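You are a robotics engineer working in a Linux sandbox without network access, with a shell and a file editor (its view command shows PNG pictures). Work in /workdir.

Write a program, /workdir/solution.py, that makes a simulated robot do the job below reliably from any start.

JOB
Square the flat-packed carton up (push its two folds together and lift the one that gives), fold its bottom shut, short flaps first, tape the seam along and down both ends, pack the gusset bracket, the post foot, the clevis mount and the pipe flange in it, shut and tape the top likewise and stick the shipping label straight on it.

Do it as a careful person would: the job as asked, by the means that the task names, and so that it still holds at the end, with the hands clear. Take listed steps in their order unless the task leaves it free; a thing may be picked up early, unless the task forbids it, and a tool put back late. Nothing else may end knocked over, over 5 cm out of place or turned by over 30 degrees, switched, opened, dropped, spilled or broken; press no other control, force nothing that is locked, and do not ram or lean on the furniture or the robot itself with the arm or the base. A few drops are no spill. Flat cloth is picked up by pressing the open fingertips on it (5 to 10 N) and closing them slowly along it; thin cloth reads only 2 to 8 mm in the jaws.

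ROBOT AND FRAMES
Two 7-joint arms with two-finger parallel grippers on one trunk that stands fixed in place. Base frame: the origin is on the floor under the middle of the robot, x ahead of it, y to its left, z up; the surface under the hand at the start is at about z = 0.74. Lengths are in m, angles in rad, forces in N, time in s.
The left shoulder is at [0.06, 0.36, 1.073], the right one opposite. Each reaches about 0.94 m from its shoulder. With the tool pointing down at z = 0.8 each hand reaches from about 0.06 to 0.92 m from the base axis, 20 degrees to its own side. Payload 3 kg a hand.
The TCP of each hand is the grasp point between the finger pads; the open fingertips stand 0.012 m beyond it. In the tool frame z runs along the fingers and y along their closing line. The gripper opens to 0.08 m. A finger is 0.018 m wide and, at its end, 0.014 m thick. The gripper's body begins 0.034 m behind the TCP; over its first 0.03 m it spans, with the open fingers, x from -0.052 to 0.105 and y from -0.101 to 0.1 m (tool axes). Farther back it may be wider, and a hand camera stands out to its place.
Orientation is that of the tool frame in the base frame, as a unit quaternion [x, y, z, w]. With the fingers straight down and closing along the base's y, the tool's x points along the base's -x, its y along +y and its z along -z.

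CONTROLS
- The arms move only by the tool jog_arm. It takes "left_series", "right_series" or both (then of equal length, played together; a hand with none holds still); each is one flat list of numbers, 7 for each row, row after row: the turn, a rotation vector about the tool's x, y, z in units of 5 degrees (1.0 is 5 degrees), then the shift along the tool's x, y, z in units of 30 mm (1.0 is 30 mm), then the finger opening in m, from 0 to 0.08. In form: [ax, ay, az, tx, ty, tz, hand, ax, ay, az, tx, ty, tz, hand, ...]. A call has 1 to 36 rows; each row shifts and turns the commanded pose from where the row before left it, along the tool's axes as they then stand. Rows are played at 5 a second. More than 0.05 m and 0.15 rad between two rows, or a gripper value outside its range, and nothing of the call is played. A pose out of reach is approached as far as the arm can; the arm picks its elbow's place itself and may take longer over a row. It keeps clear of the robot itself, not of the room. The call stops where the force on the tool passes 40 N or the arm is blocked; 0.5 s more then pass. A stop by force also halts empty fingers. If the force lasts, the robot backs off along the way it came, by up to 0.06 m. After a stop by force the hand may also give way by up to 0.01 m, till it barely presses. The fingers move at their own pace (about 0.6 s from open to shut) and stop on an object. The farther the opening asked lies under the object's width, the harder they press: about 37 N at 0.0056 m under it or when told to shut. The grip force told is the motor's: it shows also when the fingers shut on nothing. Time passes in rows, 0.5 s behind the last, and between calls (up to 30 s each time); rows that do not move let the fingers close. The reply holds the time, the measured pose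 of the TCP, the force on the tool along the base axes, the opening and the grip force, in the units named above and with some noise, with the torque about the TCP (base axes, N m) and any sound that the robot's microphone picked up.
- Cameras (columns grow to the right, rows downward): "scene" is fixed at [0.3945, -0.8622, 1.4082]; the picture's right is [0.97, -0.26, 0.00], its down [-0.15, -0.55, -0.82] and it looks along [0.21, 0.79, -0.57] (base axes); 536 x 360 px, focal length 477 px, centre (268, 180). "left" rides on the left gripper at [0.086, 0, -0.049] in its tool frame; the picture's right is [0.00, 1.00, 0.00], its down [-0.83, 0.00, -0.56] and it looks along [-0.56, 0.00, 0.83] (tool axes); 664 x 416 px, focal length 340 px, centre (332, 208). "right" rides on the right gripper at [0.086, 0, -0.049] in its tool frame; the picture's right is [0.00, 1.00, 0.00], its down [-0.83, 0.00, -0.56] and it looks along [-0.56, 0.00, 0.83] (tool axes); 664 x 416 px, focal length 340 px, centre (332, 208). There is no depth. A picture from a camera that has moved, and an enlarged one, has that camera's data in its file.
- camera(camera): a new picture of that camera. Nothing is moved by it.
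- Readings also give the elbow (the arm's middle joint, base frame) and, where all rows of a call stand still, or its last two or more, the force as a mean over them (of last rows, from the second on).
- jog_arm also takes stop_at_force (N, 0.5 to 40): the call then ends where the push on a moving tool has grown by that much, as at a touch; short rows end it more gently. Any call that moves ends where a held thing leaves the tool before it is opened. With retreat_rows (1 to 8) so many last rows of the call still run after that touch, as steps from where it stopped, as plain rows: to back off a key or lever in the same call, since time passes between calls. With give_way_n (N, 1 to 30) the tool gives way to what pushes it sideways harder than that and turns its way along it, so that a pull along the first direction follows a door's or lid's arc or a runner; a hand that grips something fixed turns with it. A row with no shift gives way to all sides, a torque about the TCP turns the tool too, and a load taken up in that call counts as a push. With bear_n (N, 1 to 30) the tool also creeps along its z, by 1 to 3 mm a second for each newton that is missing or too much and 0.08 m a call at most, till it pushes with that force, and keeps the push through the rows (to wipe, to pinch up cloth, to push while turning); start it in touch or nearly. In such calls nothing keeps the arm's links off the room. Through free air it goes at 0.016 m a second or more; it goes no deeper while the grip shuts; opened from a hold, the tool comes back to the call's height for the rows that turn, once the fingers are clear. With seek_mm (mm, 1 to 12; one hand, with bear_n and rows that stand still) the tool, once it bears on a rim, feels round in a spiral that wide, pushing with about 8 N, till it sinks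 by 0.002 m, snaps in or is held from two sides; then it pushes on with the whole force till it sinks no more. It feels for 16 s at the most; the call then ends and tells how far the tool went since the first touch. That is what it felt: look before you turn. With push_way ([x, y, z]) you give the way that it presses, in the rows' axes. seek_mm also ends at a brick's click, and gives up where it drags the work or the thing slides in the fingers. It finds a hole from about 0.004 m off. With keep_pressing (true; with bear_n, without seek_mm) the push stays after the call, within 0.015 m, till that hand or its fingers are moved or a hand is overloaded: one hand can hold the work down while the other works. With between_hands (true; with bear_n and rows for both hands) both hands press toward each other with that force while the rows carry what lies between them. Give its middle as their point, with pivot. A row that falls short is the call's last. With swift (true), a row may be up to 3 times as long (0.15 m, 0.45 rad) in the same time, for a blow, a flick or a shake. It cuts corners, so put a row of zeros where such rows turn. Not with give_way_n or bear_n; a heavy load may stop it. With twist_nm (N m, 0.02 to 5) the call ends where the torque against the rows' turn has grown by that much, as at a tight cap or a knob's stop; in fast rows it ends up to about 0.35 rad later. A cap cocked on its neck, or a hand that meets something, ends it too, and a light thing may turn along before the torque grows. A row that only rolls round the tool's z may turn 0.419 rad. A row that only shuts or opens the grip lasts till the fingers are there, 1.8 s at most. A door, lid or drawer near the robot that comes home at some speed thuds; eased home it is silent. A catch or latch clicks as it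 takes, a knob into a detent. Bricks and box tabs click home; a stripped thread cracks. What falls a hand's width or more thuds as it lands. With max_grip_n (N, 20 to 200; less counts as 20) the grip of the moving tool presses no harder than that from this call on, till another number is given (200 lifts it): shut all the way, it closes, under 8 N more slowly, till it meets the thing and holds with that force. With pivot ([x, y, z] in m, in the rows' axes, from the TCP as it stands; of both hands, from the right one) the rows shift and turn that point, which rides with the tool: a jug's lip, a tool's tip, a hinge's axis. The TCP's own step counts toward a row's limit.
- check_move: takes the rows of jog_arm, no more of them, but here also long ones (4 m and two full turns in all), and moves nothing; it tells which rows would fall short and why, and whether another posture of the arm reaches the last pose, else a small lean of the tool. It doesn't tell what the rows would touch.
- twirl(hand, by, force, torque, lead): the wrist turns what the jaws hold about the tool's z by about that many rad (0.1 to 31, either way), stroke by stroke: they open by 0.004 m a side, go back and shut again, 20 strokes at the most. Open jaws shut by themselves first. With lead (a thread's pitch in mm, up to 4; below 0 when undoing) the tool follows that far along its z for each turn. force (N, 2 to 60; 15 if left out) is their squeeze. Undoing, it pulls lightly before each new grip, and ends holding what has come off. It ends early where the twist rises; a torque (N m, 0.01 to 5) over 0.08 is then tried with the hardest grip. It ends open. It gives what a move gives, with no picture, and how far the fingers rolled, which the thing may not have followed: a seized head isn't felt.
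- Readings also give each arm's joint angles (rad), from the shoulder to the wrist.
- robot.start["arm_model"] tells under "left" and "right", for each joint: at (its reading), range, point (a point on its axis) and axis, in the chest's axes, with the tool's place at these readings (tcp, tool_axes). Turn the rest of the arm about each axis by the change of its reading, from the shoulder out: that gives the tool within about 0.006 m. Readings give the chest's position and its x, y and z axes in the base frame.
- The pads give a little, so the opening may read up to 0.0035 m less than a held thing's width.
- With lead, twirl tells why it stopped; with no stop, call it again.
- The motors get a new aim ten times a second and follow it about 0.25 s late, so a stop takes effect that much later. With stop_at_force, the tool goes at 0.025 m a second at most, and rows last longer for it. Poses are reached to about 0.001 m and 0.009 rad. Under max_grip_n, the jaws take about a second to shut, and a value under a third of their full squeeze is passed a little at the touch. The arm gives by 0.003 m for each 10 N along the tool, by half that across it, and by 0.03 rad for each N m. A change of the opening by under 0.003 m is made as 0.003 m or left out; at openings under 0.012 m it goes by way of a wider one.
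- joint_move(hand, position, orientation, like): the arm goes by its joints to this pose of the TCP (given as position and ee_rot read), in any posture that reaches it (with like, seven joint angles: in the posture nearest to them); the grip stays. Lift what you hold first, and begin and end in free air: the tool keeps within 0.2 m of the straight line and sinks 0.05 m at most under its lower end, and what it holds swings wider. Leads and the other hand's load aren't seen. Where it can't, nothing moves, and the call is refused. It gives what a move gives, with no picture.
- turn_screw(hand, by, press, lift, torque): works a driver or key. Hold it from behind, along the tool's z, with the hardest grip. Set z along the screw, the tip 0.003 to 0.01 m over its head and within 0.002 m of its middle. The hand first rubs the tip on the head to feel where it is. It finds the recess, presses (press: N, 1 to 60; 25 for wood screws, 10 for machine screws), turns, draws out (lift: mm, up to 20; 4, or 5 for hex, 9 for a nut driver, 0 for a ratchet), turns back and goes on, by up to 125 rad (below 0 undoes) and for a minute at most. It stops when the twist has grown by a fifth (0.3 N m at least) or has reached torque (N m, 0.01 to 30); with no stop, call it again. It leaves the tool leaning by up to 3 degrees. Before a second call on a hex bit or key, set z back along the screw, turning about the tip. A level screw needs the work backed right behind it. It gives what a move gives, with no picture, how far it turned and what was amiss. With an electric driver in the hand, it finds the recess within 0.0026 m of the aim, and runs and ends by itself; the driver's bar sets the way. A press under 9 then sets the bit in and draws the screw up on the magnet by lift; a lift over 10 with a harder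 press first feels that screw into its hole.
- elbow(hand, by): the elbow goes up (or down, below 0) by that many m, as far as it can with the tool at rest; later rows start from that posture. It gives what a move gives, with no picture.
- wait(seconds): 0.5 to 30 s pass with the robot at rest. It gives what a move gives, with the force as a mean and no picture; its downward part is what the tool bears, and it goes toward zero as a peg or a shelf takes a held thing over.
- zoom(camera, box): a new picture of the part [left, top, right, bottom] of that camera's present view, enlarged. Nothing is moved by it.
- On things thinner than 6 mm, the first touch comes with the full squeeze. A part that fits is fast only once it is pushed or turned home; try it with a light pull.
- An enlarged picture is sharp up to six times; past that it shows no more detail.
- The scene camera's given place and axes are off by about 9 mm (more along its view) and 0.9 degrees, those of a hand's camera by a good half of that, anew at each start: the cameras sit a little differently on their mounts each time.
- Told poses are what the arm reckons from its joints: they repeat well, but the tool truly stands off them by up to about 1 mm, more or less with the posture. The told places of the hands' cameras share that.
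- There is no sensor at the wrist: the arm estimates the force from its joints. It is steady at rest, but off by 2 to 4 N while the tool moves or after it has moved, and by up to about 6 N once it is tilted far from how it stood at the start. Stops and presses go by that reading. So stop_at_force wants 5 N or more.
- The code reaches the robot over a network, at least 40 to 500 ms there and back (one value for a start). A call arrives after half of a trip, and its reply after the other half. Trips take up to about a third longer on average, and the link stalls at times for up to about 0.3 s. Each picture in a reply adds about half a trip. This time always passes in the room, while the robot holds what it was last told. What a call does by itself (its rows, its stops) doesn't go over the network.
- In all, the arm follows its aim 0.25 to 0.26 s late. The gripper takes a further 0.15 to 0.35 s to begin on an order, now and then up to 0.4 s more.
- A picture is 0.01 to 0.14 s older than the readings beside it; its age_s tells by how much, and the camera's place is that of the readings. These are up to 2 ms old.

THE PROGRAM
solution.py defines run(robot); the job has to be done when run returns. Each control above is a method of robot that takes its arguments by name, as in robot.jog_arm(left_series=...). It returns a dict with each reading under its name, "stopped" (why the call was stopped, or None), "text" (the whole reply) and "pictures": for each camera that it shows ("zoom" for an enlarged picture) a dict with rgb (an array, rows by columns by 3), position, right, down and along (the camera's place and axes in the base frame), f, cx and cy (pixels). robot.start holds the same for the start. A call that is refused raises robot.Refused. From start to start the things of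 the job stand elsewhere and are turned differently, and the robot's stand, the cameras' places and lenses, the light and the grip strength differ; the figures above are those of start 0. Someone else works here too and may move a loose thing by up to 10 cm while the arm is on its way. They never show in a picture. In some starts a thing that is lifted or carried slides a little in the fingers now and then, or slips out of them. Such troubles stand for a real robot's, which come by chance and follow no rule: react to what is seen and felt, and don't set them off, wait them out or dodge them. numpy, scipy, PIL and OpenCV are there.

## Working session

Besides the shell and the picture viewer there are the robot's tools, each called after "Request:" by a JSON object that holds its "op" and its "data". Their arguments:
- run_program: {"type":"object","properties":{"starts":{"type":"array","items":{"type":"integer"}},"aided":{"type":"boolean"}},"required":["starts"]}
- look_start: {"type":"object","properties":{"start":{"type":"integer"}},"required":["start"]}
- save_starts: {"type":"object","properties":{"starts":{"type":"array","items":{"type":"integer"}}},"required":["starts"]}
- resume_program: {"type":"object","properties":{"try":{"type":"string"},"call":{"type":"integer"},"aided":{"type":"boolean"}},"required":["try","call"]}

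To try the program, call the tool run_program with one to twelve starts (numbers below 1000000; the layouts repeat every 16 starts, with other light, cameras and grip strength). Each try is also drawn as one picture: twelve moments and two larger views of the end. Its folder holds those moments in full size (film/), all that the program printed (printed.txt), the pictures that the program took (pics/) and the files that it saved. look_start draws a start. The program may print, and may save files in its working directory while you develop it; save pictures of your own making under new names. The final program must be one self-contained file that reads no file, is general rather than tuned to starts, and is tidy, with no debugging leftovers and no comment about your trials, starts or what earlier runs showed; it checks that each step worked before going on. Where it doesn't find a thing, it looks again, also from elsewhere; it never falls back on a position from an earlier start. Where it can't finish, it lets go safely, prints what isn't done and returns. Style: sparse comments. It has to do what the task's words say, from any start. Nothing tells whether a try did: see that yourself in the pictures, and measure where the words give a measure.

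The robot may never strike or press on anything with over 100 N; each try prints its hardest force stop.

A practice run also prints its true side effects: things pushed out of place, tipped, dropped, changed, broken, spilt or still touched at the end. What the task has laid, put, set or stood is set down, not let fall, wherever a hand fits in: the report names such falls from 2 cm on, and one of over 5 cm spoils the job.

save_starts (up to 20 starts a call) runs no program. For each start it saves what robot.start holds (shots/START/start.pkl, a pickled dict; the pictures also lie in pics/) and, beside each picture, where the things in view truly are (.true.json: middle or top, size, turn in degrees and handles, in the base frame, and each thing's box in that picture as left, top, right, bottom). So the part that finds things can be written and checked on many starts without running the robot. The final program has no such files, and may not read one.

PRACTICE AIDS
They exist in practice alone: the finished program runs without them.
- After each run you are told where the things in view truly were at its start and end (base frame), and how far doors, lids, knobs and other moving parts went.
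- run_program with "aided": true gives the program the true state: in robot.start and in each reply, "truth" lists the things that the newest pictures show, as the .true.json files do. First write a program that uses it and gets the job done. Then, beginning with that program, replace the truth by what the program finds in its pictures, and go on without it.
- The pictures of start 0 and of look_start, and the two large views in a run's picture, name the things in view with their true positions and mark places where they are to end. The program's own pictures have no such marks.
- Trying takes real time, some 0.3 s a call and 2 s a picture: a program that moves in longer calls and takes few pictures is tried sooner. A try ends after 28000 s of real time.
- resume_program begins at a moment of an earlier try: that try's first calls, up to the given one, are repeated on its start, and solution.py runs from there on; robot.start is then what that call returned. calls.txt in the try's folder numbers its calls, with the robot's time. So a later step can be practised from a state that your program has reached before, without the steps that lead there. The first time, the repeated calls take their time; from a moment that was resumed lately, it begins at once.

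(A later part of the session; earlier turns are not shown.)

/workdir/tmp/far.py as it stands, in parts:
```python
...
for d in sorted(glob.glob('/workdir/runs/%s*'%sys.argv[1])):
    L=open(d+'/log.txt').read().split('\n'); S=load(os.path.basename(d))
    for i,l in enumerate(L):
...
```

View /workdir/runs/084_start49/film.png

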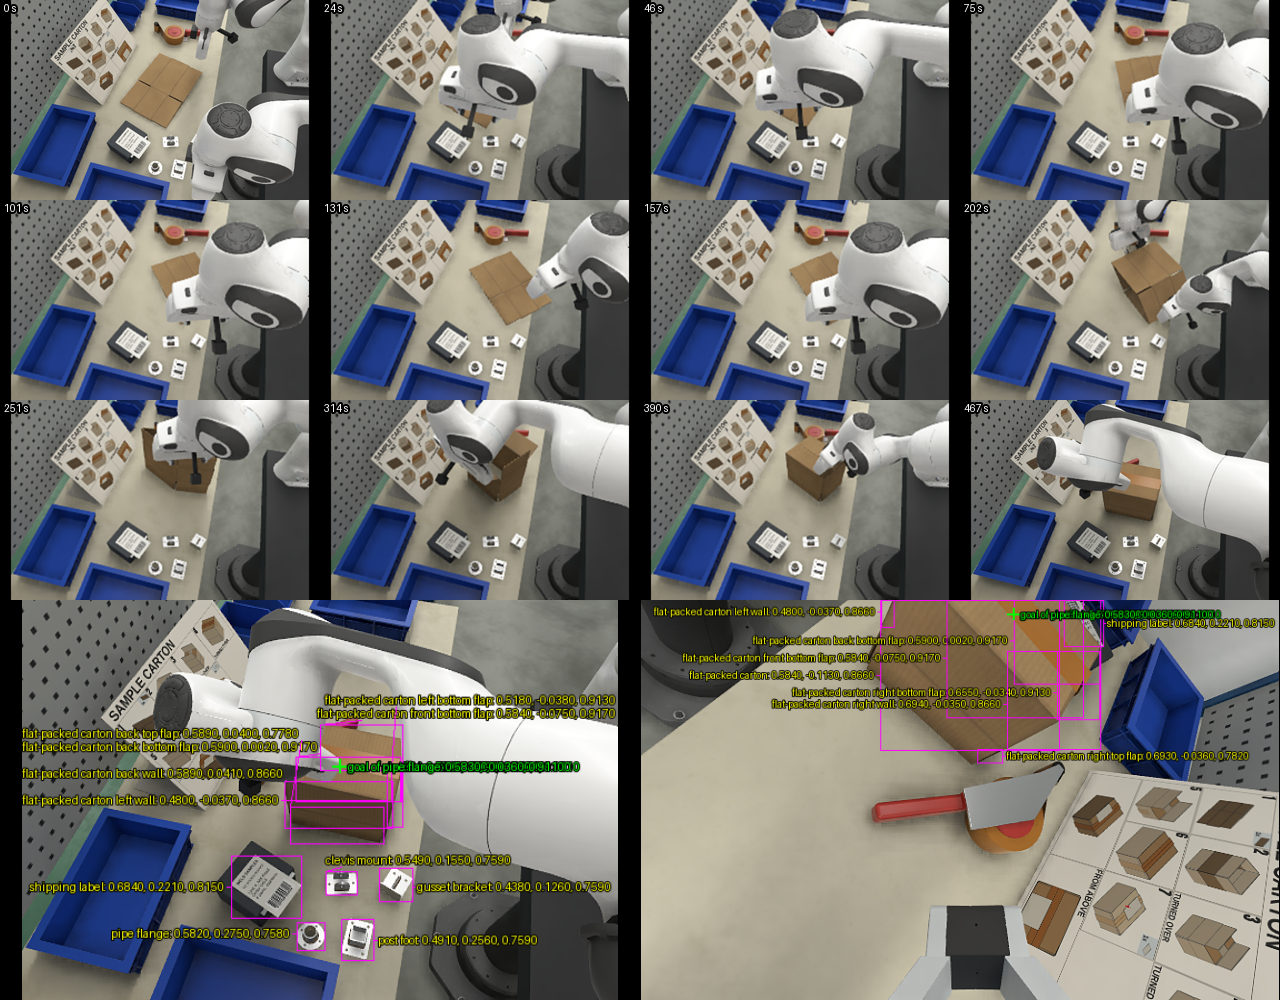

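```bash
cd /workdir && grep -H -B1 "left the tool" runs/0[5678]*/log.txt | grep -v "^--" | sed 's/runs\///;s/\/log.txt//' | grep "left the tool" | cut -c1-75 | while read l; do r=${l%%:*}; n=$(echo "${l#*:}" | cut -d' ' -f1); echo "$l | $(grep -m1 "^$n t[0-9]* !!" runs/$r/log.txt | cut -d' ' -f4) | $(awk -v n=$n '$1<n && $3~/^(take_part|raise_gun|put_gun_back|turn_gun_over|stand_up|run_tape)$/{x=$1" "$2" "$3} END{print x}' runs/$r/log.txt)"; done | sed 's/  > stopped in//;s/: the held.*tool//;s/: the held[a-z ]*//'; tail -8 runs/084_start49/calls.txt
```

```text
053_start12:327 t631  row 11 (left hand)| pack_part | 316 t614 take_part
053_start12:327 t631 !! pack_part stopped in row 11 (left hand)| pack_part | 316 t614 take_part
054_start12:187 t355  row 19 (right hand)| put_gun_back | 184 t346 put_gun_back
054_start12:187 t355 !! put_gun_back stopped in row 19 (right hand): the he | put_gun_back | 184 t346 put_gun_back
054_start12:187 t355 !! shut_and_tape stopped in row 19 (right hand): the h | put_gun_back | 184 t346 put_gun_back
054_start15:320 t582  row 21 (right hand)| put_gun_back | 317 t572 put_gun_back
054_start15:320 t582 !! put_gun_back stopped in row 21 (right hand): the he | put_gun_back | 317 t572 put_gun_back
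054_start15:320 t582 !! shut_and_tape stopped in row 21 (right hand): the h | put_gun_back | 317 t572 put_gun_back
054_start2:304 t554  row 4 (right hand)| raise_gun | 303 t552 raise_gun
054_start2:304 t554 !! raise_gun stopped in row 4 (right hand)| raise_gun | 303 t552 raise_gun
054_start9:334 t595  row 5 (right hand)| put_gun_back | 330 t583 put_gun_back
054_start9:334 t595 !! put_gun_back stopped in row 5 (right hand)| put_gun_back | 330 t583 put_gun_back
054_start9:334 t595 !! shut_and_tape stopped in row 5 (right hand): the hel | put_gun_back | 330 t583 put_gun_back
058_start7:495 t972  row 6 (left hand)| take_label | 470 t920 put_gun_back
058_start7:495 t972 !! take_label stopped in row 6 (left hand)| take_label | 470 t920 put_gun_back
058_start7:495 t972 STOPPED stopped in row 6 (left hand)| take_label | 470 t920 put_gun_back
068_start18:364 t650  row 6 (left hand)| pack_part | 353 t634 take_part
068_start19:507 t896  row 4 (right hand)| put_gun_back | 500 t882 put_gun_back
068_start25:414 t751  row 7 (left hand)| pack_part | 404 t738 take_part
068_start25:435 t782  row 6 (left hand)| pack_part | 426 t769 take_part
068_start27:49 t82  row 1 (left hand)| park | 40 t68 take_part
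068_start27:216 t422  row 8 (right hand)| raise_gun | 215 t419 raise_gun
068_start27:252 t498  row 4 (right hand)| raise_gun | 251 t496 raise_gun
068_start27:533 t1084  row 8 (right hand)| raise_gun | 532 t1081 raise_gun
076_start138:31 t45  row 4 (left hand)| park | 22 t29 take_part
076_start138:360 t636  row 4 (left hand)| pack_part | 350 t624 take_part
076_start32:473 t881  row 23 (right hand)| put_gun_back | 469 t870 put_gun_back
076_start37:238 t437  row 4 (right hand)| raise_gun | 236 t433 raise_gun
076_start37:447 t840  row 4 (left hand)| pack_part | 436 t823 take_part
076_start37:546 t1012  row 6 (right hand)| raise_gun | 545 t1010 raise_gun
076_start41:359 t639  row 6 (left hand)| pack_part | 349 t626 take_part
076_start41:400 t702  row 8 (left hand)| pack_part | 389 t687 take_part
076_start43:289 t561  row 4 (right hand)| raise_gun | 288 t559 raise_gun
076_start43:697 t1422  row 7 (left hand)| pack_part | 687 t1406 take_part
076_start46:45 t70  row 4 (left hand)| park | 36 t58 take_part
076_start46:475 t888  row 7 (right hand)| raise_gun | 473 t884 raise_gun
076_start46:541 t1018  row 7 (right hand)| raise_gun | 540 t1015 raise_gun
079_start34:45 t70  row 5 (left hand)| park | 36 t58 take_part
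079_start34:505 t968  row 5 (left hand)| pack_part | 495 t954 take_part
079_start41:45 t70  row 4 (left hand)| park | 36 t58 take_part
079_start41:521 t957  row 11 (right hand)| put_gun_back | 516 t948 put_gun_back
079_start43:450 t866  row 8 (left hand)| pack_part | 439 t849 take_part
079_start49:243 t463  row 12 (right hand)| put_gun_back | 238 t454 put_gun_back
079_start54:362 t705  row 4 (left hand)| pack_part | 352 t690 take_part
079_start54:506 t994  row 22 (right hand)| put_gun_back | 501 t982 put_gun_back
080_start49:286 t575  row 13 (right hand)|  | 275 t533 turn_gun_over
084_start49:245 t466  row 13 (right hand)| put_gun_back | 239 t455 put_gun_back
239 454.9 s jog_arm
240 456.1 s jog_arm
241 457.9 s jog_arm
242 459.1 s elbow
243 459.2 s camera
244 462.7 s jog_arm
245 465.6 s jog_arm
246 467.0 s jog_arm
```

```bash
cd /workdir; ls; wc -l src/*.py; cat tmp/t.txt
```

```text
build.py
chk.py
dev.py
dv.py
ed.py
kin.py
last.sh
lg.sh
lib0.py
lib1.py
lib2.py
lib3.py
m.py
mock.py
pics
runs
sh.py
shots
solution.py
src
start0
sv.py
tmp
vt.py
   80 src/10_base.py
  240 src/20_vision.py
  194 src/25_things.py
  131 src/28_box.py
  237 src/30_robot.py
  950 src/40_job.py
 1832 total
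h=job.hands; ims=[]
def snap(tag):
    r=P.r.camera(camera='scene'); ims.append(r['pictures']['scene']['rgb']); pickle.dump(ims,open('ims.pkl','wb'))
    g={t['name']:t for c in ('scene','right') for t in P.r.camera(camera=c)['truth']}.get('red tape gun')
    P.log('S',tag,h.pose('right')[0].round(3),h.force('right').round(),g and (g['centre'],g['yaw'],g['tilt']))
play=Hands.play
def spy(s,rows,options,hitches):
    if sys._getframe(2).f_code.co_name!='turn_gun_over' or len(rows['right'])<20: return play(s,rows,options,hitches)
    for k in range(0,len(rows['right']),10):
        try: play(s,{'right':rows['right'][k:k+10]},options,hitches)
        finally: snap('turn')
Hands.play=spy
roller=down(job.gun[2]).T@(placed([GUN_ROLLER],*job.gun)[0]-h.aim['right'][0])
try: job.run_tape(roller,job.raise_gun())
finally: job.put_gun_back()
P.log(job.untaped(job.look_at_box(job.box.having(90,*SIDES))))
for share in (.55,.8,1):
    job.restore_gun(); job.restore_box(); job.take_gun(); tip=rot(Y,-GUN_TILT)@GUN_NOSE
    h.go(right=(h.aim['right'][0]+.055*Z,),step=.02)
    p,R,_=between(by_tip(*h.aim['right'][:2],-tip),(*job.beside_box(),0),share)
    try: h.go(right=[(p,R,0),(p,R,.05),(p,R,.05),(p,R,.05)],tip=tip,turn=6)
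    except Trouble: pass
    h.go(right=[(None,None,.05)]*8); snap('drop %s'%share)
job.restore_gun(); job.restore_box()
```

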